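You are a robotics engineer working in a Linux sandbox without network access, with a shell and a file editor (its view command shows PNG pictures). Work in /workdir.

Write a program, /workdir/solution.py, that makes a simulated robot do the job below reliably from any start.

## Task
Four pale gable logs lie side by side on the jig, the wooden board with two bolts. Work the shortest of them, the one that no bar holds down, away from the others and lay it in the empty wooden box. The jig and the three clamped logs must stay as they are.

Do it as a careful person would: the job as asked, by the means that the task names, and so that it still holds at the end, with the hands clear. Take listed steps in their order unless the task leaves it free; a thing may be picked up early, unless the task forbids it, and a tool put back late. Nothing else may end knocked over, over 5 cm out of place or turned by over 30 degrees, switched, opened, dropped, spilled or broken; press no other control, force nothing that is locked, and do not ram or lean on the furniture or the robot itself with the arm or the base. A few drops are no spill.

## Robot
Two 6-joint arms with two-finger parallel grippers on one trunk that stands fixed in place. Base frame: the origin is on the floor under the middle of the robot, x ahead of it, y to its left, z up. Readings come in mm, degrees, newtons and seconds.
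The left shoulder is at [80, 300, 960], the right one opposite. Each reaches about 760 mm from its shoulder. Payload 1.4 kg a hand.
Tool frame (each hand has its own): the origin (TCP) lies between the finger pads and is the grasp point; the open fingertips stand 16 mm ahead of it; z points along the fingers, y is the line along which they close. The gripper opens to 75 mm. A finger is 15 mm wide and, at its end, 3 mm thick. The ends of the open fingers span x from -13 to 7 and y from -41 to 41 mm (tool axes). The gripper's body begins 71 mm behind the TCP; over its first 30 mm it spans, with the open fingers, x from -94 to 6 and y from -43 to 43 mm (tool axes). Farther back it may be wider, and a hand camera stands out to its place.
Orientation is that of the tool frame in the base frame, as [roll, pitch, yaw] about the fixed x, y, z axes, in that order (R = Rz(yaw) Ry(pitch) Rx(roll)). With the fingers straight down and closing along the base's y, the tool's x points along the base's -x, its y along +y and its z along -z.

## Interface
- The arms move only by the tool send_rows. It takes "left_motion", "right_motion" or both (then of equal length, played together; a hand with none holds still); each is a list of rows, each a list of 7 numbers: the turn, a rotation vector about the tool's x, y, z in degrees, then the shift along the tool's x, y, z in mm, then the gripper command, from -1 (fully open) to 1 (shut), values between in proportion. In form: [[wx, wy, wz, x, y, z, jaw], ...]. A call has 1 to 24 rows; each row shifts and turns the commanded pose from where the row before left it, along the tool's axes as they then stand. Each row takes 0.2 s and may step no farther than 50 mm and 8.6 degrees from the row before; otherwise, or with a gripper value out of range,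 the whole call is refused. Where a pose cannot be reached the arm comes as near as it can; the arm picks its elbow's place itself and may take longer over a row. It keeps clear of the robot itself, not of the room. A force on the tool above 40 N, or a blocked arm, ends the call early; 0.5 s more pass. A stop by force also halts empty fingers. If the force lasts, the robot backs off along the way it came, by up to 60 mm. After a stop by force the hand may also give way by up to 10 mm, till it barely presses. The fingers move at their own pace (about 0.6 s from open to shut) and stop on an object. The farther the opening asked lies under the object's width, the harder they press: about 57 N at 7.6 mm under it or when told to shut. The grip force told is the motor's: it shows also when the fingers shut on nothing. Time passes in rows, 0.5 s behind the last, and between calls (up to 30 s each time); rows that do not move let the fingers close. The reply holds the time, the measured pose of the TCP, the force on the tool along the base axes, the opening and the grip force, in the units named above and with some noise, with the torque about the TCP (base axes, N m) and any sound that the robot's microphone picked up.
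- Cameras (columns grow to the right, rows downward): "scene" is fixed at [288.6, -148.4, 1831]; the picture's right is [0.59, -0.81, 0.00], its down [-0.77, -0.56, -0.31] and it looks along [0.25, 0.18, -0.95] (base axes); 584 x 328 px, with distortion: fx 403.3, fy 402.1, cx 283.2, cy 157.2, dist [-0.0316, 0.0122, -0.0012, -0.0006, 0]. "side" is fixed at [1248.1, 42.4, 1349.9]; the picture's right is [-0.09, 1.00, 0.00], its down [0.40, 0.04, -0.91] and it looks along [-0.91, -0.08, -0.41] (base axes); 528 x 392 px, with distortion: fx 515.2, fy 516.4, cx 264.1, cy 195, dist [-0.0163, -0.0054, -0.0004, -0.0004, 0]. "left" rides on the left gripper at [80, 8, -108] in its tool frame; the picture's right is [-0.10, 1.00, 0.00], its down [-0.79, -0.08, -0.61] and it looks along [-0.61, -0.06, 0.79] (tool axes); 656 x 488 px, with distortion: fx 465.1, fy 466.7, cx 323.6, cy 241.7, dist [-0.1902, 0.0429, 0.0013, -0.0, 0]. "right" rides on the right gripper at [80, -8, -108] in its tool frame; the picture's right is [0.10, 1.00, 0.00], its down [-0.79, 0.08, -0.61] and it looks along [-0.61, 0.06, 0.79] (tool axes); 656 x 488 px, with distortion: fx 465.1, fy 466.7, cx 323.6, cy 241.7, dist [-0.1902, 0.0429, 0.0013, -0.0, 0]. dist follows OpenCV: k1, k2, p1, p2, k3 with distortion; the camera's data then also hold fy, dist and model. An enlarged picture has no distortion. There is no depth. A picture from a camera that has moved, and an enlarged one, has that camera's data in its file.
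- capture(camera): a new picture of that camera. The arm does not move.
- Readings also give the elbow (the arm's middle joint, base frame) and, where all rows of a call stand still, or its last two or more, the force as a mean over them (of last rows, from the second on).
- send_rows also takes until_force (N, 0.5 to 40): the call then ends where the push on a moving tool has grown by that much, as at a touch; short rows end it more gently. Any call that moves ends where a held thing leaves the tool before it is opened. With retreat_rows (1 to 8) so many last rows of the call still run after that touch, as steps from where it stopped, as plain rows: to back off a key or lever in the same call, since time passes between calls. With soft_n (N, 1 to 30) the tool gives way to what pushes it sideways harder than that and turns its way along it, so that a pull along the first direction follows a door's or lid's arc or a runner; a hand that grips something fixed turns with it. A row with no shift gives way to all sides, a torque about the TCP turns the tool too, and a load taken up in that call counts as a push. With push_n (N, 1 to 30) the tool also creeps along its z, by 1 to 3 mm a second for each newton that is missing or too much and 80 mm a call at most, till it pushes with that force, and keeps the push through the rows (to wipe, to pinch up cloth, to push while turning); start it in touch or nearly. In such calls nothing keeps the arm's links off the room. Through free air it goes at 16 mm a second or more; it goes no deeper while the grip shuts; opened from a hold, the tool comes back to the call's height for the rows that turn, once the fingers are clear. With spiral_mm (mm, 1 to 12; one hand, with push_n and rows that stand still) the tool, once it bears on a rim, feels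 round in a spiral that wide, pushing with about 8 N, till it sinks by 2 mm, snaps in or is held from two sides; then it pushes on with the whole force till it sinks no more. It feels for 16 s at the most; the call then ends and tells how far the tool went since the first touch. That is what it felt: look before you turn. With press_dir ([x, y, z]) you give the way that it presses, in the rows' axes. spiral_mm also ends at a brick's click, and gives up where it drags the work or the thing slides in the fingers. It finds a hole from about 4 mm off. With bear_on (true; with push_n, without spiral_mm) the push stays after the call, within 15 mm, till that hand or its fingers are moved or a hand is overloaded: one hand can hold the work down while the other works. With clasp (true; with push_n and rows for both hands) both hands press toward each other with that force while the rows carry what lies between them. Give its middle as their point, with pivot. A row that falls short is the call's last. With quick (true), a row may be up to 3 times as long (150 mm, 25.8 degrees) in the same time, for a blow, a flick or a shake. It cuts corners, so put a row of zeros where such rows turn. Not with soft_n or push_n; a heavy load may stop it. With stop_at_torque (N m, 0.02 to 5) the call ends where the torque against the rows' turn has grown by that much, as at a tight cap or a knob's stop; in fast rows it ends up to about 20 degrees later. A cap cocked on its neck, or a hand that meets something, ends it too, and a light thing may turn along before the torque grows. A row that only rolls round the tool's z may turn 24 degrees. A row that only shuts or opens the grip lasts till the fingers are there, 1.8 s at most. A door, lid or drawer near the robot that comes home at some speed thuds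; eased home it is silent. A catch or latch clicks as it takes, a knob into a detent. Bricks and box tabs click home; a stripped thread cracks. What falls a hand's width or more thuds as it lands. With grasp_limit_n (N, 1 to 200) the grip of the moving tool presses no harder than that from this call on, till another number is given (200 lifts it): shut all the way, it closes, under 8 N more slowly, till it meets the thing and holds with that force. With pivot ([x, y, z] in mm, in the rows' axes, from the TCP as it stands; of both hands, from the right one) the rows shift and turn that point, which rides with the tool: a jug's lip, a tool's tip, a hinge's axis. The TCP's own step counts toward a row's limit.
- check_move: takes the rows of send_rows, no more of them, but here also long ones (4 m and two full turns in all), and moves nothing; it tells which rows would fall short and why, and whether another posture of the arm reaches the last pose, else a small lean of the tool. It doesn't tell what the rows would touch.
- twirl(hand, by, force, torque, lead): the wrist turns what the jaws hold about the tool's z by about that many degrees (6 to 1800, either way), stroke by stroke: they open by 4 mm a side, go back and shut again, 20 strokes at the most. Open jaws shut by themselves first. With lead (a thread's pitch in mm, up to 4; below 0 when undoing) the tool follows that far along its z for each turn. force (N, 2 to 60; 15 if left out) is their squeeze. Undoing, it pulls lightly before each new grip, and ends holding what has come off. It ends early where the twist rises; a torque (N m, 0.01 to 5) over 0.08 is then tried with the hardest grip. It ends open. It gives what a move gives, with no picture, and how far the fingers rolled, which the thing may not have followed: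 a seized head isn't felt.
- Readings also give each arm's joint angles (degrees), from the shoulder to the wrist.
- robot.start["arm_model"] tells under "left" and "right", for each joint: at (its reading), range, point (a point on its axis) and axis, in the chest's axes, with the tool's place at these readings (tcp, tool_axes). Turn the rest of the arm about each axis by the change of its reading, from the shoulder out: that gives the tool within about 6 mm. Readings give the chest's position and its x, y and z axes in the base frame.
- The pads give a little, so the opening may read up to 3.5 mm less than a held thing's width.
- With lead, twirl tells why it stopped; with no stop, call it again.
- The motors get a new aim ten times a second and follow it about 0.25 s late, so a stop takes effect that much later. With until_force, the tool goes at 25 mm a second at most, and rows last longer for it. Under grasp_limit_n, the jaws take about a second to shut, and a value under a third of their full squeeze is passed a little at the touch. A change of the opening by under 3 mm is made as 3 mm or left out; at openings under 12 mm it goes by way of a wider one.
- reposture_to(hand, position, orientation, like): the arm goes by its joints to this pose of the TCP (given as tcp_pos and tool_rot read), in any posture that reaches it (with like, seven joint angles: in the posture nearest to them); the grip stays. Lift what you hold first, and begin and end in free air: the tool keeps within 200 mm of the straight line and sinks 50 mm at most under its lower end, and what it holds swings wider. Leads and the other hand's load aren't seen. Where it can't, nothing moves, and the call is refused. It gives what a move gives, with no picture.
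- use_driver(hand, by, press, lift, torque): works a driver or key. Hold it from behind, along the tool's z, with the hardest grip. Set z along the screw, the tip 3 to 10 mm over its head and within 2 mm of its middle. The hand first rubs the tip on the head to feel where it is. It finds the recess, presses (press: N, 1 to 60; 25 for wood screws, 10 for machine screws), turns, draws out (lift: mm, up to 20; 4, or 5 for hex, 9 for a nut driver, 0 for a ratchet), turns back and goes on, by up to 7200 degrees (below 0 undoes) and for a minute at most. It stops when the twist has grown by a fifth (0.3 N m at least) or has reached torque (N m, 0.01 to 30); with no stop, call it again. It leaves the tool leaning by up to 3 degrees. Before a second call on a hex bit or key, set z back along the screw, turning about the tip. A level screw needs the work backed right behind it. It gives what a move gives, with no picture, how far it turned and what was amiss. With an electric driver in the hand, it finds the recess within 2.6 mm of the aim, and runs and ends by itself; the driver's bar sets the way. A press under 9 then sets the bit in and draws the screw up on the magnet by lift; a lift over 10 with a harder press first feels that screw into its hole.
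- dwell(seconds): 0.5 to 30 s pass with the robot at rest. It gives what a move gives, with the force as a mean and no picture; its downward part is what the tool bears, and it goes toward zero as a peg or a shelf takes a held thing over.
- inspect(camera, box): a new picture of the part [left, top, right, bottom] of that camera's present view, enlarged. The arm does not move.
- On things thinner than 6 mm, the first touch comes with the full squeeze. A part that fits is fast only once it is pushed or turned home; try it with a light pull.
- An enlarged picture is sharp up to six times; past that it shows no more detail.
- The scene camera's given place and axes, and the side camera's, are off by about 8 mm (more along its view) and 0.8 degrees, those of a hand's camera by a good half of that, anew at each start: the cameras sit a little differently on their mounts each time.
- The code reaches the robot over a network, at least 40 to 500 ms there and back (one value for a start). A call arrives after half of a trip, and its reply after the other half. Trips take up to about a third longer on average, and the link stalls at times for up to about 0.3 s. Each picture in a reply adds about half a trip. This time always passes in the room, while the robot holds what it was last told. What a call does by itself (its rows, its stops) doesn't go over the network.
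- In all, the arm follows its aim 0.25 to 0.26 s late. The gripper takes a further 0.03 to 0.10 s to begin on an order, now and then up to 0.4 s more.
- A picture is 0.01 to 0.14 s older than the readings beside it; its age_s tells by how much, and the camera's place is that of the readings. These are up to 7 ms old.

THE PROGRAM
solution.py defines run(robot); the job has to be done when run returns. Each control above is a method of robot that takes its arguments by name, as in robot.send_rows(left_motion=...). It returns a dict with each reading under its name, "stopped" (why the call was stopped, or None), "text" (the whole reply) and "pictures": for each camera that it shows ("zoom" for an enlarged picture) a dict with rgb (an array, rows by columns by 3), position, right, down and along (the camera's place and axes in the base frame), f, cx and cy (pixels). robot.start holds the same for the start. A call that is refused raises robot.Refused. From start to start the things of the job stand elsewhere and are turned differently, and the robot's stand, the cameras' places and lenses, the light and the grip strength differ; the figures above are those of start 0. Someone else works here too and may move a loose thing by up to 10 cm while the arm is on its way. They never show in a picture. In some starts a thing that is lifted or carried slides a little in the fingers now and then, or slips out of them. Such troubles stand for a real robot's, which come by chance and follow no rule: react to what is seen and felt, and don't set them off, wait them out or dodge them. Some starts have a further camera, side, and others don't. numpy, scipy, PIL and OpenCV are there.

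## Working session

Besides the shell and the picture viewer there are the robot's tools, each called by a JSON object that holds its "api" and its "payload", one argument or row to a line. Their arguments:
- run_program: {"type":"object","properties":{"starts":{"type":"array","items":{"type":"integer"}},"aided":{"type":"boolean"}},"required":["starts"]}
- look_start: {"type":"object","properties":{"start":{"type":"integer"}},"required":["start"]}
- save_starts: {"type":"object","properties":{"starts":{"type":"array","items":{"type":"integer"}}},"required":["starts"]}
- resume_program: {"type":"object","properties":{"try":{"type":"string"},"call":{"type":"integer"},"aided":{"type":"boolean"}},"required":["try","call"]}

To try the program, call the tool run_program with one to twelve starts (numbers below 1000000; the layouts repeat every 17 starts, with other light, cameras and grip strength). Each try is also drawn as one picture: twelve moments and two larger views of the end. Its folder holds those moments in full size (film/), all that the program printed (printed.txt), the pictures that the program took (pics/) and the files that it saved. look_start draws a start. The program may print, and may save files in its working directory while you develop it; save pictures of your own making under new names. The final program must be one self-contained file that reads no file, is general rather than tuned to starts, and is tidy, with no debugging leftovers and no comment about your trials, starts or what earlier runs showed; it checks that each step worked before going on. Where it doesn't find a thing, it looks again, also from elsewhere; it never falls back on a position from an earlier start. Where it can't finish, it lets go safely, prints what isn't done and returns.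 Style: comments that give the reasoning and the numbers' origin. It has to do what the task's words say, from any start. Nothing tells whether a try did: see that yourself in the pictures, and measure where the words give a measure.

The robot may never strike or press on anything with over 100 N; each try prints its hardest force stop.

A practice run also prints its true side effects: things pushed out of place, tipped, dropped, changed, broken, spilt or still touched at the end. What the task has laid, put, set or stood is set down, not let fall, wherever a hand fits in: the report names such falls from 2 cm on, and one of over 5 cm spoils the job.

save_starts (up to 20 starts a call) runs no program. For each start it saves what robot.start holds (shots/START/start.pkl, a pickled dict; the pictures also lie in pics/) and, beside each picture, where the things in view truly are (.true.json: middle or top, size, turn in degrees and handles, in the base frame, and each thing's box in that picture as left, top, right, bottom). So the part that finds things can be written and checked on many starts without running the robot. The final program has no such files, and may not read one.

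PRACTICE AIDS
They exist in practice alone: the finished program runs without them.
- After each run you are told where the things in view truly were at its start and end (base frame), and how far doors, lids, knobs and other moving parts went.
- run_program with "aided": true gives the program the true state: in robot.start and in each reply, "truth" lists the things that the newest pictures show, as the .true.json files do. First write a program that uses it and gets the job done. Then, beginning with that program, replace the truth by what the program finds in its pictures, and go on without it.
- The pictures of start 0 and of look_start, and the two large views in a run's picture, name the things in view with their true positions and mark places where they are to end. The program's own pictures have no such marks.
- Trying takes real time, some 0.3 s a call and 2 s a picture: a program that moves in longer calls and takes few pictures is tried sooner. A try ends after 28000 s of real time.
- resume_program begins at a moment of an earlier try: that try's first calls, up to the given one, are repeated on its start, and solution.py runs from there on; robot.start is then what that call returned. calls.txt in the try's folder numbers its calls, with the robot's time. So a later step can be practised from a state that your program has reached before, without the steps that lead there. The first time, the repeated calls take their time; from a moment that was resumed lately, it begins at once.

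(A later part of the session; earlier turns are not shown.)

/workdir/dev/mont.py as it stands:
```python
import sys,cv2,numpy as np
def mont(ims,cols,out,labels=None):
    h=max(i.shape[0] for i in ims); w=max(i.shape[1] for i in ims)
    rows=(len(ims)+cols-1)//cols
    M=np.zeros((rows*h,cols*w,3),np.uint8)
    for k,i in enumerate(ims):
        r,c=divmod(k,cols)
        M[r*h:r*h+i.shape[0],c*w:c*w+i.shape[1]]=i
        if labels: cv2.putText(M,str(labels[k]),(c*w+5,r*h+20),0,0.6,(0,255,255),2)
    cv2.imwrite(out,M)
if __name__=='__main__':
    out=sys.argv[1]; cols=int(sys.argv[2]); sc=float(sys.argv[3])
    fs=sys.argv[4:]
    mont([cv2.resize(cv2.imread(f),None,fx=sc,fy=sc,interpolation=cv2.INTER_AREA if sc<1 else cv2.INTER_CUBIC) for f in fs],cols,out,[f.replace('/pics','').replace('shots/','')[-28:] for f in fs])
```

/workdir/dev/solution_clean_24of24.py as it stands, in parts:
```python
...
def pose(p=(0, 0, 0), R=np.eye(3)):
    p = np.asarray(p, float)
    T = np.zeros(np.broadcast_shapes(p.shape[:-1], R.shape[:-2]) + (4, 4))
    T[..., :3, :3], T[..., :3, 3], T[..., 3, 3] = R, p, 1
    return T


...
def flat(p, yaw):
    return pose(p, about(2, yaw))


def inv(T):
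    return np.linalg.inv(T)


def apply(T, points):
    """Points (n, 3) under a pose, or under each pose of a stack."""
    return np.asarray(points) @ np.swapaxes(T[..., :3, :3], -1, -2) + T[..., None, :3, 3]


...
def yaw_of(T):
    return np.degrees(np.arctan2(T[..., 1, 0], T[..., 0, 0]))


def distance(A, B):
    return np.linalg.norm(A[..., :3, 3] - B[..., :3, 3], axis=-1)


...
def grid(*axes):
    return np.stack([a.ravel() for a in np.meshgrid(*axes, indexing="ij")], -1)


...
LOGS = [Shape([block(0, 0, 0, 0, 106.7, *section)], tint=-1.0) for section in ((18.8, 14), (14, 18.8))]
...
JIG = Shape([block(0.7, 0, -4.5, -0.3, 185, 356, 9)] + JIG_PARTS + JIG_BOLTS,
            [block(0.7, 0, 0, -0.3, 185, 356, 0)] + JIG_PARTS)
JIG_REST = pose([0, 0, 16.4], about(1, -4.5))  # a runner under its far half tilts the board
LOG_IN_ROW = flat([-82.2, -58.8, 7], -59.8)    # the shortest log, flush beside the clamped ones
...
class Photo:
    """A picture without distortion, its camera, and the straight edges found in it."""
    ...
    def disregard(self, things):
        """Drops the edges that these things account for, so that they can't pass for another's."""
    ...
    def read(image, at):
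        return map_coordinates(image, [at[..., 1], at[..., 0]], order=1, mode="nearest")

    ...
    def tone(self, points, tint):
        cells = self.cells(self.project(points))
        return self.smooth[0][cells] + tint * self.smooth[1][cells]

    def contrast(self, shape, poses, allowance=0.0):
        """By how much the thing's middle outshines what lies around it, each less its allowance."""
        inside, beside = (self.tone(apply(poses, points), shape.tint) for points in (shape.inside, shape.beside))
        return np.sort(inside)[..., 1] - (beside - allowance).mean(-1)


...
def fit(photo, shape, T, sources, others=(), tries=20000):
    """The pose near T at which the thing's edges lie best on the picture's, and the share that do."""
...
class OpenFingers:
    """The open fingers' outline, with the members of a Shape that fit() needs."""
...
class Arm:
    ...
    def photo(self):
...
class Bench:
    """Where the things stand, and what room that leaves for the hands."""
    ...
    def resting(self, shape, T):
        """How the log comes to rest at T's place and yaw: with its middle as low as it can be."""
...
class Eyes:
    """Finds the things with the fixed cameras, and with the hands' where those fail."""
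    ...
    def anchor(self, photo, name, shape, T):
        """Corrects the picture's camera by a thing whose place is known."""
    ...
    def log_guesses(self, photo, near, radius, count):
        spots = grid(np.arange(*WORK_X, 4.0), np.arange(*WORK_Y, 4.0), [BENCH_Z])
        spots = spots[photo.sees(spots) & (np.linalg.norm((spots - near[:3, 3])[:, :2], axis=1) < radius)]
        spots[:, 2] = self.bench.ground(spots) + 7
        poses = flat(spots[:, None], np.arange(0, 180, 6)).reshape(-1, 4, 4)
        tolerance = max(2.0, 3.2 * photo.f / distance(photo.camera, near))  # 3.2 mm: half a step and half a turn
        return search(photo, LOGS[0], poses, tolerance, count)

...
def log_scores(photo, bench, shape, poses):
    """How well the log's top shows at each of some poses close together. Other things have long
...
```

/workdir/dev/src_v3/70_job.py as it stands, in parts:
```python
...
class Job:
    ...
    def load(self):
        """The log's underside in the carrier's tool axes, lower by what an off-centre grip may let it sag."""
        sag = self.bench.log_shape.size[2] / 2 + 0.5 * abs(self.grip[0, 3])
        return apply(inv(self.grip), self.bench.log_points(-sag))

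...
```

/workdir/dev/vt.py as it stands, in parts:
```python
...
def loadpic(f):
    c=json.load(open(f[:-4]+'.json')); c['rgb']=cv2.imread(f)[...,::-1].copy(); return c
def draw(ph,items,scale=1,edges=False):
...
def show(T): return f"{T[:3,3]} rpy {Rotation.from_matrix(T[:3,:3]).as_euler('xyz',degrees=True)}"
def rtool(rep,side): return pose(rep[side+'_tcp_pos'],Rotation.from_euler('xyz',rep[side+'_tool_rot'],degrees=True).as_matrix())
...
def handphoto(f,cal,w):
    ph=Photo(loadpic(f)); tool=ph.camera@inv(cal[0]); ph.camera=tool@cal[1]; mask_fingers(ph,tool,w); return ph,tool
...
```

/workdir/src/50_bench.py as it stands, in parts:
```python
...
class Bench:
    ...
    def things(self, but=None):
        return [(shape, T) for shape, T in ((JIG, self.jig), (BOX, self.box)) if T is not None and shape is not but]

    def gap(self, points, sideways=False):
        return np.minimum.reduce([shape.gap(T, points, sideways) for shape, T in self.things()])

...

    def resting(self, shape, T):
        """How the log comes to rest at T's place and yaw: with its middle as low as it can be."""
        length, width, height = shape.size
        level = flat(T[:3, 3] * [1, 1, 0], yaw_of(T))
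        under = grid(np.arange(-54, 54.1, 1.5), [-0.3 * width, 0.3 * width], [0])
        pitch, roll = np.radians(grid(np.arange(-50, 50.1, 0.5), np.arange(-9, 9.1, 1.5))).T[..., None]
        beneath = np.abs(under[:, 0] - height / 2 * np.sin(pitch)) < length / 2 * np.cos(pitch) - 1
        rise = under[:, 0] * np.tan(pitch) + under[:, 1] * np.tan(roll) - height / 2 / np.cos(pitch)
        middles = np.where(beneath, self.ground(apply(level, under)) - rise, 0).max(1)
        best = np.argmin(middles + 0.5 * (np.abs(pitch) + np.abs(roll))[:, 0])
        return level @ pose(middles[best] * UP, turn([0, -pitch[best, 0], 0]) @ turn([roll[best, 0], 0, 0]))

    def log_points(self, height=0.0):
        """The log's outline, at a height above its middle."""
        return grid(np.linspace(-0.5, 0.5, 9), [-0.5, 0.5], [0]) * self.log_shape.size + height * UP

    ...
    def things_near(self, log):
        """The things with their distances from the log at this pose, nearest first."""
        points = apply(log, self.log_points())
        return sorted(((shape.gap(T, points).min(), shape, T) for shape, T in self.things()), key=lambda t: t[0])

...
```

```bash
cd /workdir && grep -v " move to" runs/032_start2010/log.txt | cut -c1-170 | sed -n 1,75p; ls runs/032_start2010 | head -80 | tr '\n' ' '
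```

```text
clear_hands t=1
TRUE t=None shortest gable log [586.0, 221.0, 887.0] -60.0 5 [877.0, 897.0]
TRUE t=None kit box [614.0, -109.0, 900.0] -125.0 0 [870.0, 930.0]
  fit#1 FING 0.72 d [ 1.2 -1.   4.8] [0.1 0.1 0. ]
  fit#2 FING 0.84 d [-2.8 -1.7 -0.7] [-0.1 -0.2  0. ]
  fit#3 JIG 0.77 d [-0.   1.1 -0.5] [-0.1 -0.1 -0.1]
  fit#4 BOX 0.73 d [-0.6  0.5 -1.5] [-0.  -0.3  0.8]
  fit#5 JIG 0.79 d [ 0.2  0.2 -0.4] [-0. -0. -0.]
  log_in#6 scene r=70 score 0.70 LOG [580.2 229.2 887.1] [  4.5  -2.5 -59.9]
SURVEY jig [661.3 288.  886.4] [-0.  -4.5  0.4] box [ 608.2 -100.5  870. ] [   0.     0.  -125.2] log [580.2 229.2 887.1] [  4.5  -2.5 -59.9] in jig [-81.2 -58.3   7.1] [
PLAN None
push t=7
PUSH left [580.2 229.2 887.1] [  4.5  -2.5 -59.9] [63.5  0.  12.2] [180.  30. 180.]
    l open_to 0 {} [309.7 370.9 991. ] w 0.0
  fit#7 hJIGBOX 0.75 d [ 16.7 -13.8  13.3] [-0.1 -3.7 -1.8]
  sight 0.75 error [-9.7 10.8 -7.5] [0.2 3.7 1.8]
  fit#8 LOG 0.75 d [-0.2  0.1  0.2] [0.3 0.3 0.3]
  fit#9 hJIGBOX 0.77 d [-0.4 -1.3 -0.6] [-0.2 -0.   0. ]
  sight 0.77 error [-9.3 12.  -7.1] [0.4 3.7 1.8]
  fit#10 LOG 0.75 d [-1.3  0.3  1. ] [-0.1  0.5  0. ]
  fit#11 hJIGBOX 0.76 d [-0.  -0.2 -0.4] [-0.2 -0.  -0. ]
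  sight 0.76 error [-9.2 12.  -7.1] [0.5 3.7 1.8]
  fit#12 LOG 0.85 d [ 0.2 -0.2 -0.3] [ 0.1 -0.5  0. ]
clear_hands t=9
    l open_to 75.0 {} [310.  370.  989.7] w 74.5
TRUE t=None shortest gable log [535.0, 260.0, 882.0] -48.0 6 [870.0, 894.0]
  fit#13 JIG 0.78 d [ 0.   0.2 -0.4] [-0.1 -0.  -0. ]
  fit#14 BOX 0.74 d [ 0.   0.1 -1.7] [ 0.  -0.3  0. ]
  fit#15 JIG 0.83 d [ 0.   0.2 -0.8] [-0.  0. -0.]
  log_in#16 scene r=70 score 0.55 LOG [527.8 267.8 877. ] [ -0.2  -0.  132.7]
  fit#17 JIG 0.79 d [-0.2  0.2 -0.7] [-0.  0. -0.]
  log_in#18 scene r=170 score 0.51 LOG [526.6 269.  877. ] [ -0.1   0.1 132.8]
  fit#19 BOX 0.65 d [-0.4 -0.  -2.2] [0.1 0.  0. ]
  log_in#20 scene r=30 score 0.45 LOG [487.3 -56.8 877. ] [-0.  -0.  90.1]
  fit#21 BOX 0.64 d [-0.4  0.1 -2. ] [0.1 0.  0. ]
  log_in#22 scene r=30 score 0.45 LOG [487.3 -56.8 877. ] [-0. -0. 90.]
  fit#23 BOX 0.55 d [-0.7 -0.1 -3.3] [0.  0.1 0. ]
  log_in#24 scene r=30 score 0.29 LOG [487.2 -16.6 877. ] [-0.   0.  90.1]
  fit#25 BOX 0.72 d [-0.1 -0.  -1.6] [-0.  -0.1 -0. ]
  log_in#26 scene r=30 score 0.43 LOG [ 545.4 -119.2  882. ] [-0.  -0.  54.9]
  fit#27 JIG 0.60 d [ -4.2   1.  -11.1] [-0.   1.2 -0.3]
  log_in#28 None r=400 score 0.42 LOG [685.  309.5 895.4] [-4.6 -0.3 86. ]
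  fit#29 JIG 0.64 d [-2.5 -1.6 -7.2] [-0.5  0.9 -0.5]
  log_in#30 None r=400 score 0.23 LOGe [834.4 233.7 879.6] [ 0.2  0.2 87.1]
  fit#31 JIG 0.40 d [ 9.2 -7.2 -7. ] [-0.7  0.4 -0.7]
  fit#32 BOX 0.67 d [ 4.5 -6.9 -5.6] [ 0.8  1.2 -0.2]
  log_in#33 None r=400 score 0.41 LOG [ 628.4 -108.4  882. ] [-0.  -0.1 57.5]
  fit#34 JIG 0.77 d [ -7.2  -6.6 -10.5] [-1.1  1.1  0.2]
  fit#35 BOX 0.68 d [-4.5 -8.4 -1.7] [-1.8  1.1  0.3]
  log_in#36 None r=400 score 0.37 LOG [623.8 -97.  882. ] [ 0.1  0.1 55.3]
!! survey the log was not found
clear_hands t=25
  fit#37 JIG 0.77 d [-0.  -0.  -0.2] [-0.1 -0.  -0. ]
  fit#38 BOX 0.74 d [-0.   0.  -1.7] [ 0.  -0.3  0. ]
  fit#39 JIG 0.83 d [ 0.1  0.2 -0.9] [-0.  0. -0.]
  log_in#40 scene r=70 score 0.56 LOG [527.7 267.8 877. ] [ -0.2  -0.  132.8]
  fit#41 JIG 0.79 d [-0.2  0.2 -0.7] [ 0.  0. -0.]
  log_in#42 scene r=170 score 0.54 LOG [526.7 268.9 877. ] [ -0.1   0.1 132.8]
  fit#43 BOX 0.64 d [-0.3  0.1 -2. ] [0.1 0.  0. ]
  log_in#44 scene r=30 score 0.45 LOG [487.3 -56.8 877. ] [-0. -0. 90.]
  fit#45 BOX 0.65 d [-0.4 -0.1 -2.3] [0.1 0.1 0. ]
  log_in#46 scene r=30 score 0.45 LOG [487.3 -56.8 877. ] [-0.  -0.  90.1]
  fit#47 BOX 0.55 d [-0.7 -0.2 -3.4] [0.  0.1 0. ]
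  log_in#48 scene r=30 score 0.29 LOG [487.2  29.5 877. ] [ 0.  0. 90.]
  fit#49 JIG 0.94 d [ 0.2 -0.2 -0.1] [-0.  -0.   0.1]
  log_in#50 scene r=30 score 0.32 LOG [839.  523.9 877. ] [-0.  -0.  89.9]
  fit#51 JIG 0.60 d [ -4.2   1.1 -11.2] [-0.   1.3 -0.2]
  log_in#52 None r=400 score 0.46 LOG [685.4 309.6 895.4] [-4.7 -0.5 88. ]
  fit#53 JIG 0.65 d [-3.4 -1.2 -7.5] [-0.4  1.  -0.5]
  log_in#54 None r=400 score 0.37 LOGe [836.5 210.6 879.6] [ 0.2  0.  89.9]
  fit#55 JIG 0.40 d [ 8.9 -7.1 -7.1] [-0.7  0.4 -0.6]
  fit#56 BOX 0.66 d [ 4.3 -6.5 -5.8] [ 0.8  1.2 -0.2]
  log_in#57 None r=400 score 0.43 LOG [ 628.2 -108.7  882. ] [-0.1 -0.1 57.5]
  fit#58 JIG 0.67 d [ -6.5  -6.7 -10. ] [-0.9  1.2  0. ]
  fit#59 BOX 0.67 d [-5.  -8.2 -1.4] [-1.7  1.2  0.3]
calls.txt f001.jpg f002.jpg f003.jpg f004.jpg f005.jpg f006.jpg f007.jpg f008.jpg f009.jpg f010.jpg f011.jpg f012.jpg f013.jpg f014.jpg f015.jpg f016.jpg f017.jpg f018.jpg f019.jpg f020.jpg f021.jpg f022.jpg f023.jpg f024.jpg f025.jpg f026.jpg f027.jpg f028.jpg f029.jpg f030.jpg f031.jpg f032.jpg f033.jpg f034.jpg f035.jpg f036.jpg f037.jpg f038.jpg f039.jpg f040.jpg f041.jpg f042.jpg f043.jpg f044.jpg f045.jpg f046.jpg f047.jpg f048.jpg f049.jpg f050.jpg f051.jpg f052.jpg f053.jpg f054.jpg f055.jpg f056.jpg f057.jpg f058.jpg f059.jpg f060.jpg f061.jpg f062.jpg f063.jpg f064.jpg f065.jpg f066.jpg f067.jpg f068.jpg f069.jpg f070.jpg f071.jpg f072.jpg f073.jpg f074.jpg f075.jpg f076.jpg f077.jpg f078.jpg f079.jpg 
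```

```bash
cd /workdir && R=runs/032_start2010; python dev/mont.py dev/m.png 3 0.8 $R/f016.jpg $R/f018.jpg $R/f020.jpg $R/f028.jpg $R/f030.jpg $R/f036.jpg
```

```text
(no output)
```

View /workdir/dev/m.png

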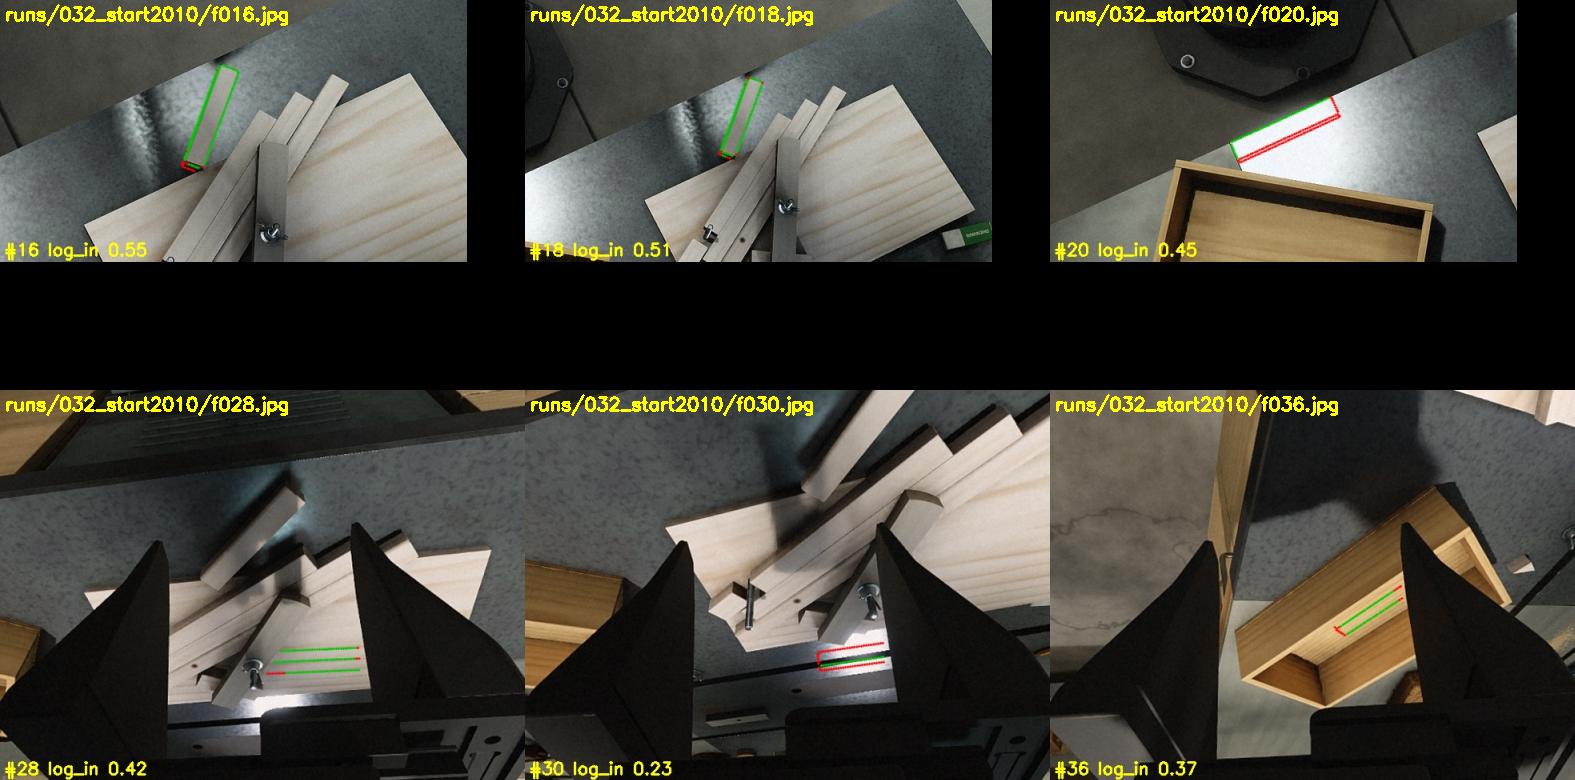

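```bash
cd /workdir && cp dev/solution_clean_24of24.py solution.py; ls runs/032_start2010/pics | head -30 | tr '\n' ' '; echo; ls runs | sed 's/_.*//' | sort | uniq -c | tr '\n' ' '; echo; ls runs/*/pics/*zoom.png | wc -l; ls runs/*/pics/*.true.json 2>/dev/null | wc -l; nproc; free -g | head -2; head -c 900 shots/0/pics/000_scene.true.json; grep -h "log_in#" runs/02[2-9]*/log.txt | awk '{print $2,$3, int($5*10)/10}' | sort | uniq -c
```

```text
000_left.json 000_left.png 000_right.json 000_right.png 000_scene.json 000_scene.png 000_side.json 000_side.png 003_left.json 003_left.png 008_right.json 008_right.png 009_scene.json 009_scene.png 010_zoom.json 010_zoom.png 011_scene.json 011_scene.png 012_zoom.json 012_zoom.png 013_scene.json 013_scene.png 014_zoom.json 014_zoom.png 015_zoom.json 015_zoom.png 024_left.json 024_left.png 028_left.json 028_left.png 
      1 002       1 003       1 004       6 005       1 006       3 007       2 008       7 009       2 010       3 011       1 012       3 013       3 014       2 015       2 016       6 017       2 018       6 019       4 020       5 021       6 022       1 023       1 024       2 025       1 026       8 027      10 028      12 029      12 030      12 031       1 032 
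1840
0
2
               total        used        free      shared  buff/cache   available
Mem:               3           0           3           0           0           3
{"time_s": 0.0, "things": [{"name": "shortest gable log", "centre": [586.0, 171.0, 887.0], "size": [107.0, 19.0, 14.0], "yaw": -60.0, "tilt": 5, "foot_top_z": [877.0, 897.0], "box": [227, 104, 270, 116]}, {"name": "kit box", "top": [563.0, -148.0, 875.0], "size": [222.0, 122.0], "yaw": 116.0}, {"name": "kit box", "centre": [563.0, -148.0, 900.0], "size": [240.0, 140.0, 60.0], "yaw": 116.0, "tilt": 0, "foot_top_z": [870.0, 930.0], "box": [294, 148, 407, 228]}, {"name": "short gable log", "centre": [602.0, 181.0, 888.0], "size": [177.0, 19.0, 14.0], "yaw": -60.0, "tilt": 5, "foot_top_z": [877.0, 900.0], "box": [215, 96, 285, 110]}, {"name": "long gable log", "centre": [619.0, 191.0, 890.0], "size": [248.0, 19.0, 14.0], "yaw": -60.0, "tilt": 5, "foot_top_z": [877.0, 903.0], "box": [202, 89, 300, 104]}, {"name": "longest gable log", "centre": [636.0, 201.0, 891.0], "size": [318.0, 19.0, 14.0      1 scene r=170 0.6
      5 scene r=170 0.7
      3 scene r=170 0.9
      1 scene r=70 0.3
      1 scene r=70 0.4
      2 scene r=70 0.5
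      6 scene r=70 0.6
     35 scene r=70 0.7
     95 scene r=70 0.8
     15 scene r=70 0.9
```

```bash
cd /workdir && cat > dev/t30.py <<'E'
# the failed survey, offline
exec(open('/workdir/dev/vt.py').read())
R='/workdir/runs/032_start2010/pics/'
print(sorted(f for f in os.listdir(R) if f.endswith('png'))[14:45])
b=Bench(); b.jig=flat([661.3,288,870],0.4)@JIG_REST; b.box=flat([608.2,-100.5,870],-125.2)
e=Eyes.__new__(Eyes); e.bench=b
true=flat([535-5.8,260+8.6,877],-48)
for s in (-6,-4,-2,0,2,4,6): print(s, show(b.resting(LOGS[0],true@pose([s,0,0]))))
E
python dev/t30.py; grep -n "capture\|inspect" runs/032_start2010/calls.txt | sed -n 12,30p | tr '\n' ' '; grep " move to" runs/032_start2010/log.txt | sed -n 14,20p | cut -c1-150
```

```text
['028_left.png', '032_left.png', '043_zoom.png', '045_zoom.png', '046_zoom.png', '047_scene.png', '048_zoom.png', '049_zoom.png', '051_zoom.png', '052_zoom.png', '053_zoom.png', '057_left.png', '063_left.png', '070_right.png', '077_left.png', '081_zoom.png', '082_zoom.png', '083_zoom.png', '084_scene.png', '085_zoom.png', '086_zoom.png', '087_zoom.png', '088_zoom.png', '090_zoom.png', '093_left.png', '099_left.png', '105_right.png', '111_left.png', '115_zoom.png', '116_zoom.png', '117_zoom.png']
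-6 [525.2 273.1 877. ] rpy [  0.   0. -48.]
-4 [526.5 271.6 877. ] rpy [  0.   0. -48.]
-2 [527.9 270.1 877. ] rpy [  0.   0. -48.]
0 [529.2 268.6 877. ] rpy [  0.   0. -48.]
2 [530.5 267.1 877. ] rpy [  0.   0. -48.]
4 [531.9 265.6 881.6] rpy [  1.5  -5.  -48. ]
6 [533.2 264.1 881.8] rpy [  1.5  -5.  -48. ]
25:25 48.2 s capture 34:34 71.0 s inspect 35:35 72.0 s inspect 36:36 72.9 s inspect 37:37 74.3 s capture 38:38 75.1 s inspect 39:39 79.8 s inspect 40:40 81.1 s inspect 41:41 82.4 s inspect 42:42 83.7 s inspect 45:45 90.2 s capture 49:49 103.5 s capture 54:54 121.0 s capture 59:59 139.7 s capture 62:62 151.7 s inspect 63:63 152.6 s inspect 64:64 153.6 s inspect 65:65 155.1 s capture 66:66 156.0 s inspect     l move to [310. 370. 990.] err [1.2 1.4 0.8] [ 0.  -0.4 -0. ] q [-13.5  -4.1 103.5  66.7  87.9  -4.9] lead [ 0.  -0.5  0.6 -0.3 -0.1 -0.1] w 74.5 
    l move to [ 491.8  220.  1010. ] err [ 6.9 -0.1 -6. ] [-1.1 -7.5  0.1] q [11.8 43.8 35.7 84.3 90.8 -0.6] lead [ 0.3 -0.8  0.8  1.   0.1 -0.2] w 74
    l move to [310. 370. 990.] err [ 0.  -0.   0.2] [0.  0.1 0.1] q [-13.2  -4.  103.6  67.   88.2  -4.6] lead [-0.3 -0.9  0.8 -0.6 -0.4 -0.4] w 74.5 
    r move to [ 491.8 -220.  1010. ] err [-2.5  0.3 -0.6] [ 1.5 -7.4  0.1] q [10.6 41.2 40.5 85.8 89.9  0. ] lead [ 0.1  0.4  0.1 -0.5 -0.2 -0.3] w 75
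    r move to [ 310. -370.  990.] err [ 0.6 -0.7  1.3] [-0.1 -0.3  0.1] q [-15.5  -2.3 103.4  68.7  89.   -5.5] lead [-0.1 -0.7  0.7 -0.4 -0.3 -0. ] w
    l move to [ 465.7   56.6 1010. ] err [-10.2   8.6   6.9] [  2.3 -12.5 -36.5] q [ 35.9  44.7  32.3  84.5  94.6 -35. ] lead [-0.  -0.   0.4  0.8 -0.
    l move to [310. 370. 990.] err [2.1 0.1 2.7] [ 0.1 -0.2  0. ] q [-13.2  -3.8 102.9  67.2  88.2  -4.7] lead [-0.3 -1.   1.3 -0.8 -0.4  0.3] w 74.5 
```

```bash
cd /workdir && cat > dev/mkset.py <<'E'
# cases for the log search: picture, jig, box, log (program's frame), true tilt
exec(open('/workdir/dev/vt.py').read())
import re
def nums(s): return [float(x) for x in re.findall(r'-?\d+\.?\d*(?:e-?\d+)?',s)]
def P(v): return pose(v[:3],Rotation.from_euler('xyz',v[3:6],degrees=True).as_matrix())
cases=[]
for d in sorted(glob.glob('/workdir/runs/0[123][0-9]_start*')):
    if int(os.path.basename(d)[:3])<17 or not os.path.exists(d+'/log.txt'): continue
    calls=[l.split()[3] for l in open(d+'/calls.txt')]
    pics=sorted(f for f in glob.glob(d+'/pics/*.png') if not os.path.basename(f).startswith('000'))
    shots=[i for i,c in enumerate(calls) if c in('capture','inspect')]
    if len(shots)!=len(pics): print('skip',d,len(shots),len(pics)); continue
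    groups=[]
    for k,(i,f) in enumerate(zip(shots,pics)):
        if 'zoom' in f or 'scene' in f or 'side' in f:
            if groups and groups[-1][-1][0]==i-1: groups[-1].append((i,f))
            else: groups.append([(i,f)])
    groups=[g for g in groups if len(g)>=3]
    S=[];tilt=None
    for l in open(d+'/log.txt'):
        if l.startswith('TRUE') and 'shortest' in l: tilt=nums(l.split(']')[1])[1]; tr=nums(l.split('log')[1])[:4]
        if l.startswith('SURVEY'): v=nums(l); S.append((P(v[:6]),P(v[6:12]),P(v[12:18]),tilt))
    if len(S)!=len(groups): print('skip groups',d,len(S),len(groups)); continue
    for k,(g,(jig,box,log,tilt)) in enumerate(zip(groups,S)):
        zs=[f for _,f in g if 'zoom' in f]
        f=zs[3 if k==0 else 2] if len(zs)>(3 if k==0 else 2) else None
        if f: cases.append(dict(f=f,jig=jig,box=box,log=log,tilt=tilt,k=k))
pickle.dump(cases,open('/workdir/dev/cases.pkl','wb')); print(len(cases), np.unique([c['tilt'] for c in cases],return_counts=True))
E
python dev/mkset.py
```

```text
skip groups /workdir/runs/020_start30 7 6
skip groups /workdir/runs/020_start33 7 8
skip groups /workdir/runs/020_start34 4 8
skip groups /workdir/runs/021_start38 7 8
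skip groups /workdir/runs/021_start44 4 5
skip groups /workdir/runs/032_start2010 1 6
253 (array([ 0.,  5.,  6.,  7., 90.]), array([175,  61,  11,   1,   5]))
```

```bash
cd /workdir && python - <<'E'
def sub(f,a,b):
    s=open(f).read(); assert s.count(a)==1,(f,a); open(f,'w').write(s.replace(a,b))
sub('src/50_bench.py','''    def resting(self, shape, T):
        """How the log comes to rest at T's place and yaw: with its middle as low as it can be."""
''','''    def resting(self, shape, T, spare=0.0):
        """How the log comes to rest at T's place and yaw: with its middle as low as it can be.
        Each end counts as longer by the spare mm."""
''')
sub('src/50_bench.py','np.arange(-54, 54.1, 1.5)','np.arange(-60, 60.1, 1.5)')
sub('src/50_bench.py','length / 2 * np.cos(pitch) - 1\n','length / 2 * np.cos(pitch) - 1 + spare\n')
sub('src/50_bench.py','''    def log_points(self, height=0.0):
''','''    def ways_to_rest(self, shape, T):
        """The log may rest on an edge by a mere corner, which is finer than T is known. So where
        an end is within 7 mm of an edge, there is more than one way; each with its spare mm."""
        ways = []
        for spare in (0, 7, -7):
            rest = self.resting(shape, T, spare)
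            if all(distance(rest, other) > 2 for other, _ in ways):
                ways.append((rest, spare))
        return ways

    def log_points(self, height=0.0):
''')
E
cat > dev/t31.py <<'E'
exec(open('/workdir/dev/vt.py').read())
R='/workdir/runs/032_start2010/pics/'
d0=pickle.load(open('/workdir/shots/0/start.pkl','rb'))
def mount(side): return inv(rtool(d0,side))@Photo(d0['pictures'][side]).camera
def cal(f,side):
    ph=Photo(loadpic(f)); M=mount(side); ph.camera=M
    F,sc=fit(ph,OpenFingers(75),np.eye(4),[(M[:3,3],.45,5.)],tries=4000); return M,inv(F)@M
b=Bench(); b.jig=flat([661.3,288,870],0.4)@JIG_REST; b.box=flat([608.2,-100.5,870],-125.2)
e=Eyes.__new__(Eyes); e.bench=b
true=flat([535-5.8,260+8.6,877],-48)
c=cal(R+'003_left.png','left')
def parts(photo,shape,T):
    con=photo.contrast
    photo.contrast=lambda *a: np.ones(1)
    o=log_scores(photo,b,shape,T[None])[0]; del photo.contrast
    return o, photo.contrast(shape,T[None],0.8*(JIG.gap(b.jig,apply(T,shape.beside))<20))[0]
ims=[]
for f,name,rad in (('046_zoom','scene',70),('048_zoom','scene',170),('057_left',None,400),('063_left',None,400)):
    ph=Photo(loadpic(R+f+'.png')) if name else handphoto(R+f+'.png',c,75)[0]
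    any(e.anchor(ph,name,s,T) for _,s,T in b.things_near(true)); ph.disregard(b.things())
    print(f)
    for g in e.log_guesses(ph,true,rad,5): print('  guess',show(g),np.round(parts(ph,LOGS[0],g),2).tolist())
    for T,sp in b.ways_to_rest(LOGS[0],true):
        F,sh=fit(ph,LOGS[0],T,[(T[:3,3],[1,1,1.5],[3,3,.5])],b.things(),2000)
        print('  true',sp,show(F),round(float(sh),2),np.round(parts(ph,LOGS[0],F),2).tolist())
    ims.append(draw(ph,[(LOGS[0],F)],1,True))
mont(ims,2,'/workdir/dev/m.png')
E
python dev/t31.py
```

```text
046_zoom
  guess [528.  267.5 877.1] rpy [ -0.   -0.  132.6] [0.53, 0.47]
  guess [512.2 284.1 877.3] rpy [ -0.    0.  132.2] [0.33, 0.5]
  guess [540.9 252.9 877.4] rpy [ -0.   0. 133.] [0.34, -0.63]
  guess [504.2 264.2 877. ] rpy [  0.    0.  132.5] [0.22, 0.71]
  guess [486.5 283.  877. ] rpy [-0.  -0.  90.4] [0.24, 0.45]
  true 0 [527.7 267.6 877. ] rpy [  0.1  -0.  -47.4] 0.64 [0.53, 0.47]
  true 7 [527.9 266.9 881.8] rpy [  1.6  -4.5 -47.6] 0.68 [0.64, 0.48]
048_zoom
  guess [525.6 269.6 876.7] rpy [ -0.   -0.  132.7] [0.5, 0.51]
  guess [504.2 264.1 877. ] rpy [  0.    0.  132.5] [0.21, 0.73]
  guess [508.3 288.2 877.2] rpy [ -0.    0.  132.2] [0.3, 0.46]
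  guess [486.7 283.8 877.2] rpy [-0.  -0.  90.4] [0.22, 0.42]
  guess [539.8 255.8 876.8] rpy [  0.    0.  132.5] [0.32, 0.33]
  true 0 [527.3 268.  877. ] rpy [  0.1  -0.1 -47.5] 0.6 [0.47, 0.45]
  true 7 [527.8 266.9 881.8] rpy [  1.5  -4.5 -47.7] 0.62 [0.59, 0.45]
057_left
  guess [527.8 267.7 879.1] rpy [ -0.    0.  133.6] [0.43, 0.89]
  guess [668.2 319.9 893.7] rpy [ 0.   0.  85.1] [0.43, 1.7]
  guess [687.8 309.1 895.1] rpy [ 0.   0.  85.6] [0.41, 1.6]
  guess [688.3 332.  895.4] rpy [ 0.  -0.  89.3] [0.37, 1.42]
  guess [475.5 348.  877. ] rpy [-0.   0.  90.1] [0.3, 0.55]
  true 0 [529.4 267.8 877. ] rpy [  0.2  -0.2 -47.1] 0.31 [0.41, 0.88]
  true 7 [528.  266.7 881.8] rpy [  1.8  -4.4 -47.5] 0.43 [0.54, 0.86]
063_left
  guess [832.2 164.  876.6] rpy [ 0.  -0.  89.8] [0.55, -1.17]
  guess [832.3 184.  876.6] rpy [ 0.  -0.  89.8] [0.55, -1.39]
  guess [832.1 144.  876.6] rpy [ 0.  -0.  89.9] [0.55, -1.17]
  guess [832.  108.  876.5] rpy [ 0.  -0.  89.8] [0.54, -0.92]
  guess [831.9  88.  876.5] rpy [ 0.   0.1 87. ] [0.5, -0.86]
  true 0 [529.4 268.6 877. ] rpy [  0.2  -0.2 -47.2] 0.32 [0.31, 1.05]
  true 7 [528.2 266.7 881.8] rpy [  1.7  -4.6 -47.9] 0.43 [0.53, 1.11]
```

View /workdir/dev/m.png

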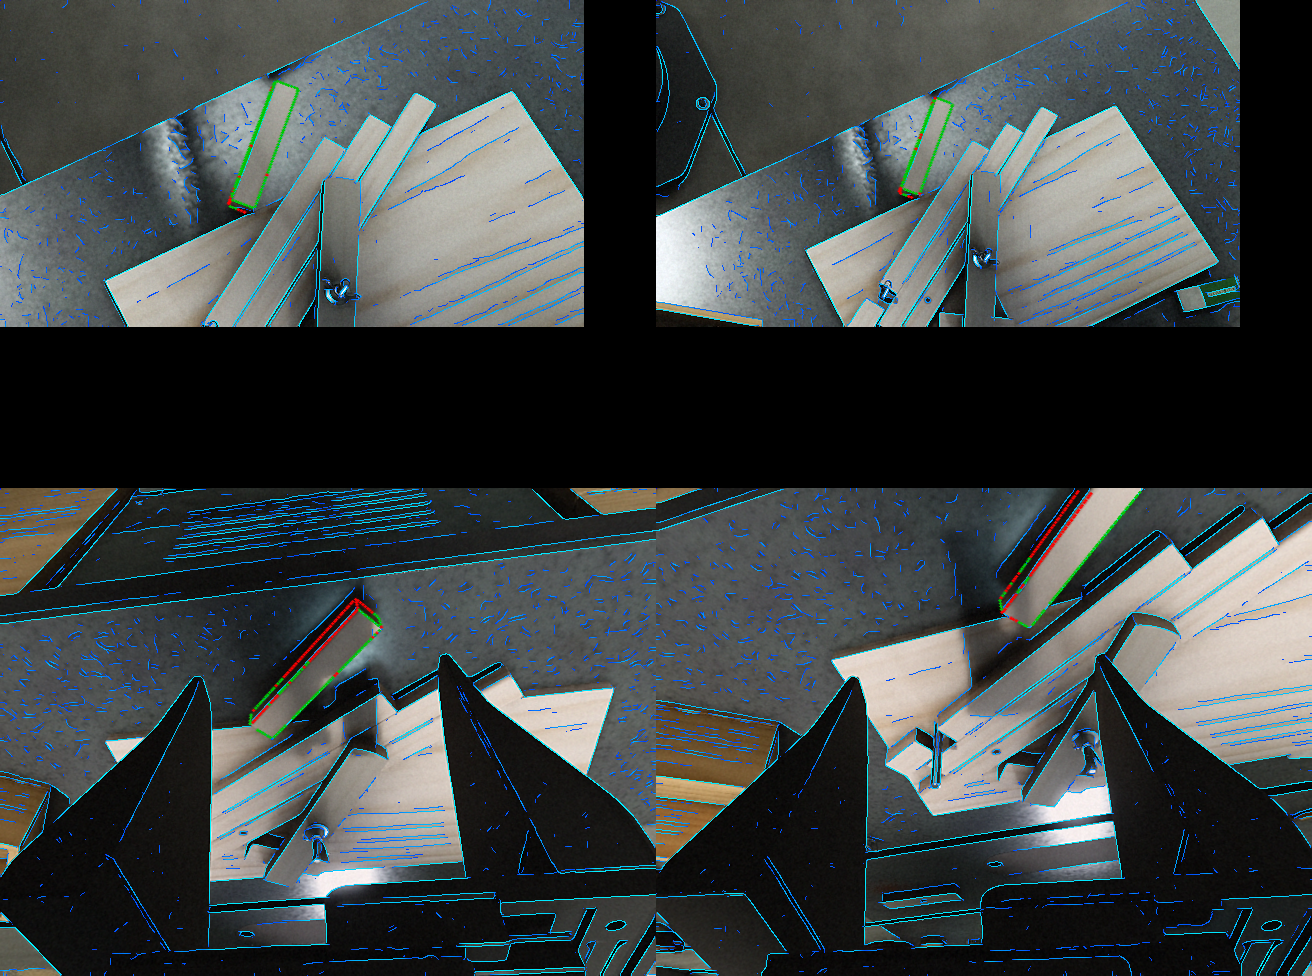

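```bash
cd /workdir && python - <<'E'
def sub(f,a,b):
    s=open(f).read(); assert s.count(a)==1,(f,a); open(f,'w').write(s.replace(a,b))
sub('src/50_bench.py','''        an end is within 7 mm of an edge, there is more than one way; each with its spare mm."""
        ways = []
        for spare in (0, 7, -7):
            rest = self.resting(shape, T, spare)
            if all(distance(rest, other) > 2 for other, _ in ways):
                ways.append((rest, spare))
        return ways
''','''        an end is within 7 mm of an edge, there is more than one way."""
        ways = [self.resting(shape, T, spare) for spare in (0, 7, -7)]
        return [way for i, way in enumerate(ways) if all(distance(way, other) > 2 for other in ways[:i])]
''')
E
cat > dev/t32.py <<'E'
# dumps all candidates of the log search with their features
import os; os.environ['OMP_NUM_THREADS']='1'; os.environ['OPENBLAS_NUM_THREADS']='1'
exec(open('/workdir/dev/vt.py').read())
cv2.setNumThreads(1)
from multiprocessing import Pool
cases=pickle.load(open('/workdir/dev/cases.pkl','rb'))
J=flat([661.3,288,870],0.4)@JIG_REST; B=flat([608.2,-100.5,870],-125.2)
cases.append(dict(f='/workdir/runs/032_start2010/pics/046_zoom.png',jig=J,box=B,log=flat([528,267,882],-48),tilt=6,k=1))
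cases.append(dict(f='/workdir/runs/031_start2010/pics/105_zoom.png',jig=J,box=B,log=None,tilt=0,k=1))
cases.append(dict(f='/workdir/runs/031_start2010/pics/165_zoom.png',jig=J,box=B,log=None,tilt=0,k=1))
def parts(photo,b,shape,T):
    photo.contrast=lambda *a: np.ones(1)
    o=log_scores(photo,b,shape,T[None])[0]; del photo.contrast
    ins,bes=(photo.tone(apply(T,p),shape.tint) for p in (shape.inside,shape.beside))
    return o, ins, bes, JIG.gap(b.jig,apply(T,shape.beside))<20
def one(c):
    b=Bench(); b.jig,b.box=c['jig'],c['box']; e=Eyes.__new__(Eyes); e.bench=b
    ph=Photo(loadpic(c['f']))
    ray=ph.camera[:3,:3]@np.r_[(ph.size/2-ph.centre)/ph.f,1]; mid=ph.camera[:3,3]+ray*(880-ph.camera[2,3])/ray[2]
    g=np.random.default_rng(1)
    near=b.jig@LOG_IN_ROW if c['k']==0 else flat(mid,(yaw_of(c['log']) if c['log'] is not None else 0)+g.uniform(-12,12))
    any(e.anchor(ph,'scene',s,T) for _,s,T in b.things_near(near)); ph.disregard(b.things())
    slides=pose(grid(np.arange(-18,19,1.5),np.arange(-3,3.1,1.5),[0]))
    out=[]
    for shape,guess in itertools.product(LOGS,[*e.log_guesses(ph,near,200,9),near]):
        poses=b.resting(shape,guess)@slides
        ph.contrast=lambda s,p,*a: np.ones(len(p)); k=log_scores(ph,b,shape,poses).argmax(); del ph.contrast
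        for w,T0 in enumerate(b.ways_to_rest(shape,poses[k])):
            for v,(dd,n) in enumerate(((([1,1,1.5],[1.5,1.5,.5]),300),(([2,2,1.5],[2.5,2.5,1.5]),800))):
                T,_=fit(ph,shape,T0,[(T0[:3,3],*dd)],b.things(),n)
                out.append((LOGS.index(shape),w,v,T,*parts(ph,b,shape,T)))
    return c,out
if __name__=='__main__':
    with Pool(2) as p: res=p.map(one,cases[::-1],4)
    pickle.dump(res,open('/workdir/dev/cand.pkl','wb'))
E
time python dev/t32.py
```

```text
real	7m2.517s
user	13m9.305s
sys	0m16.754s
```

```bash
cd /workdir && cat > dev/t33.py <<'E'
exec(open('/workdir/dev/vt.py').read())
res=pickle.load(open('/workdir/dev/cand.pkl','rb'))
def con(ins,bes,oj): return np.sort(ins)[1]-(bes-0.8*oj).mean()
F={'old':lambda o,c: o*np.clip(4*c,0,1),'out':lambda o,c:o,'max.2':lambda o,c:max(o*np.clip(4*c,0,1),o-0.2),'floor.8':lambda o,c:o*np.clip(0.8+c,0.8,1),'floor.75':lambda o,c:o*np.clip(0.75+c,0.75,1)}
for c,out in res[:2]:
    s=max(out,key=lambda x:x[4]); c['log']=s[3]; print(c['f'][-25:],show(s[3]),s[4],con(*s[5:]))
for v in (0,1):
  for ways in (1,3):
    for n,f in F.items():
        tr,fa=[],[]
        for c,out in res:
            t=x=(0,0)
            for sh,w,vv,T,o,ins,bes,oj in out:
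                if vv!=v or w>=ways: continue
                s=f(o,con(ins,bes,oj))
                l=(inv(c['log'])@T)
                if abs(l[0,3])<6 and abs(l[1,3])<6 and abs(l[0,0])>.98: t=max(t,(s,o))
                elif distance(T,c['log'])>110 or abs(l[1,3])>24: x=max(x,(s,o))
            tr.append(t[0]); fa.append(x[0])
        print(v,ways,f'{n:9}','true',np.sort(tr)[[0,1,2,3,5,10,25,128]].round(2).tolist(),'false',np.sort(fa)[::-1][[0,1,2,5,10,25,128]].round(2).tolist())
E
python dev/t33.py
```

```text
art2010/pics/165_zoom.png [534.   22.8 877. ] rpy [-0.1  0.  24.7] 0.7426386117966624 0.41764312982559204
art2010/pics/105_zoom.png [533.8  20.  877. ] rpy [-0.3  0.  12.8] 0.6640487816664192 0.731907069683075
0 1 old       true [0.0, 0.0, 0.0, 0.07, 0.44, 0.64, 0.75, 0.85] false [0.76, 0.7, 0.64, 0.6, 0.57, 0.54, 0.41]
0 1 out       true [0.0, 0.0, 0.0, 0.1, 0.44, 0.64, 0.75, 0.85] false [0.85, 0.83, 0.82, 0.78, 0.7, 0.66, 0.5]
0 1 max.2     true [0.0, 0.0, 0.0, 0.07, 0.44, 0.64, 0.75, 0.85] false [0.76, 0.7, 0.65, 0.62, 0.59, 0.55, 0.43]
0 1 floor.8   true [0.0, 0.0, 0.0, 0.09, 0.44, 0.64, 0.75, 0.85] false [0.76, 0.7, 0.68, 0.65, 0.63, 0.57, 0.46]
0 1 floor.75  true [0.0, 0.0, 0.0, 0.09, 0.44, 0.64, 0.75, 0.85] false [0.76, 0.7, 0.64, 0.62, 0.6, 0.57, 0.45]
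0 3 old       true [0.0, 0.0, 0.0, 0.07, 0.44, 0.7, 0.75, 0.85] false [0.76, 0.7, 0.65, 0.64, 0.59, 0.55, 0.41]
0 3 out       true [0.0, 0.0, 0.0, 0.1, 0.44, 0.7, 0.75, 0.85] false [0.85, 0.83, 0.82, 0.78, 0.7, 0.66, 0.5]
0 3 max.2     true [0.0, 0.0, 0.0, 0.07, 0.44, 0.7, 0.75, 0.85] false [0.76, 0.7, 0.65, 0.64, 0.61, 0.56, 0.44]
0 3 floor.8   true [0.0, 0.0, 0.0, 0.09, 0.44, 0.7, 0.75, 0.85] false [0.76, 0.7, 0.68, 0.65, 0.64, 0.58, 0.46]
0 3 floor.75  true [0.0, 0.0, 0.0, 0.09, 0.44, 0.7, 0.75, 0.85] false [0.76, 0.7, 0.65, 0.64, 0.61, 0.57, 0.46]
1 1 old       true [0.0, 0.0, 0.0, 0.07, 0.44, 0.66, 0.75, 0.85] false [0.76, 0.71, 0.71, 0.61, 0.59, 0.53, 0.4]
1 1 out       true [0.0, 0.0, 0.0, 0.1, 0.44, 0.66, 0.75, 0.85] false [0.86, 0.83, 0.82, 0.78, 0.71, 0.66, 0.5]
1 1 max.2     true [0.0, 0.0, 0.0, 0.07, 0.44, 0.66, 0.75, 0.85] false [0.76, 0.71, 0.71, 0.63, 0.61, 0.56, 0.42]
1 1 floor.8   true [0.0, 0.0, 0.0, 0.09, 0.44, 0.66, 0.75, 0.85] false [0.76, 0.71, 0.71, 0.65, 0.63, 0.57, 0.45]
1 1 floor.75  true [0.0, 0.0, 0.0, 0.09, 0.44, 0.66, 0.75, 0.85] false [0.76, 0.71, 0.71, 0.62, 0.61, 0.57, 0.45]
1 3 old       true [0.0, 0.0, 0.0, 0.07, 0.44, 0.71, 0.76, 0.86] false [0.76, 0.71, 0.71, 0.65, 0.61, 0.55, 0.4]
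1 3 out       true [0.0, 0.0, 0.0, 0.1, 0.44, 0.71, 0.76, 0.86] false [0.86, 0.83, 0.82, 0.78, 0.71, 0.66, 0.5]
1 3 max.2     true [0.0, 0.0, 0.0, 0.07, 0.44, 0.71, 0.76, 0.86] false [0.76, 0.71, 0.71, 0.66, 0.62, 0.57, 0.43]
1 3 floor.8   true [0.0, 0.0, 0.0, 0.09, 0.44, 0.71, 0.76, 0.86] false [0.76, 0.71, 0.71, 0.69, 0.65, 0.58, 0.45]
1 3 floor.75  true [0.0, 0.0, 0.0, 0.09, 0.44, 0.71, 0.76, 0.86] false [0.76, 0.71, 0.71, 0.65, 0.62, 0.58, 0.45]
```

```bash
cd /workdir && cat > dev/t34.py <<'E'
exec(open('/workdir/dev/vt.py').read())
res=pickle.load(open('/workdir/dev/cand.pkl','rb'))
def con(ins,bes,oj): return np.sort(ins)[1]-(bes-0.8*oj).mean()
for c,out in res[:2]: c['log']=max(out,key=lambda x:x[4])[3]
rows=[]
for c,out in res:
    t=x=(0,0,0,None,0)
    for sh,w,vv,T,o,ins,bes,oj in out:
        if vv!=1: continue
        k=con(ins,bes,oj); s=o*np.clip(4*k,0,1); l=(inv(c['log'])@T); it=(s,o,k,T,sh)
        if abs(l[0,3])<6 and abs(l[1,3])<6 and abs(l[0,0])>.98: t=max(t,it,key=lambda a:a[0])
        elif distance(T,c['log'])>110 or abs(l[1,3])>24: x=max(x,it,key=lambda a:a[0])
    rows.append((c,t,x))
ims=[];lab=[]
for idx,sel in ((1,sorted(rows,key=lambda r:r[1][0])[:10]),(2,sorted(rows,key=lambda r:-r[2][0])[:10])):
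    for r in sel:
        c,it=r[0],r[idx]; ph=Photo(loadpic(c['f'])); b=Bench(); b.jig,b.box=c['jig'],c['box']; e=Eyes.__new__(Eyes); e.bench=b
        any(e.anchor(ph,'scene',s,T) for _,s,T in b.things_near(c['log']))
        T=it[3] if it[3] is not None else c['log']
        im=draw(ph,[(LOGS[it[4]],T)]); s=min(390/im.shape[1],260/im.shape[0]); ims.append(cv2.resize(im,None,fx=s,fy=s,interpolation=cv2.INTER_AREA))
        lab.append(f"{'TF'[idx-1]} {c['f'].split('/')[3].replace('start','')} k{c['k']} {it[0]:.2f} c{it[2]:.1f} t{r[1][0]:.2f}")
mont(ims,5,'/workdir/dev/m.png',lab)
E
python dev/t34.py
```

```text
(no output)
```

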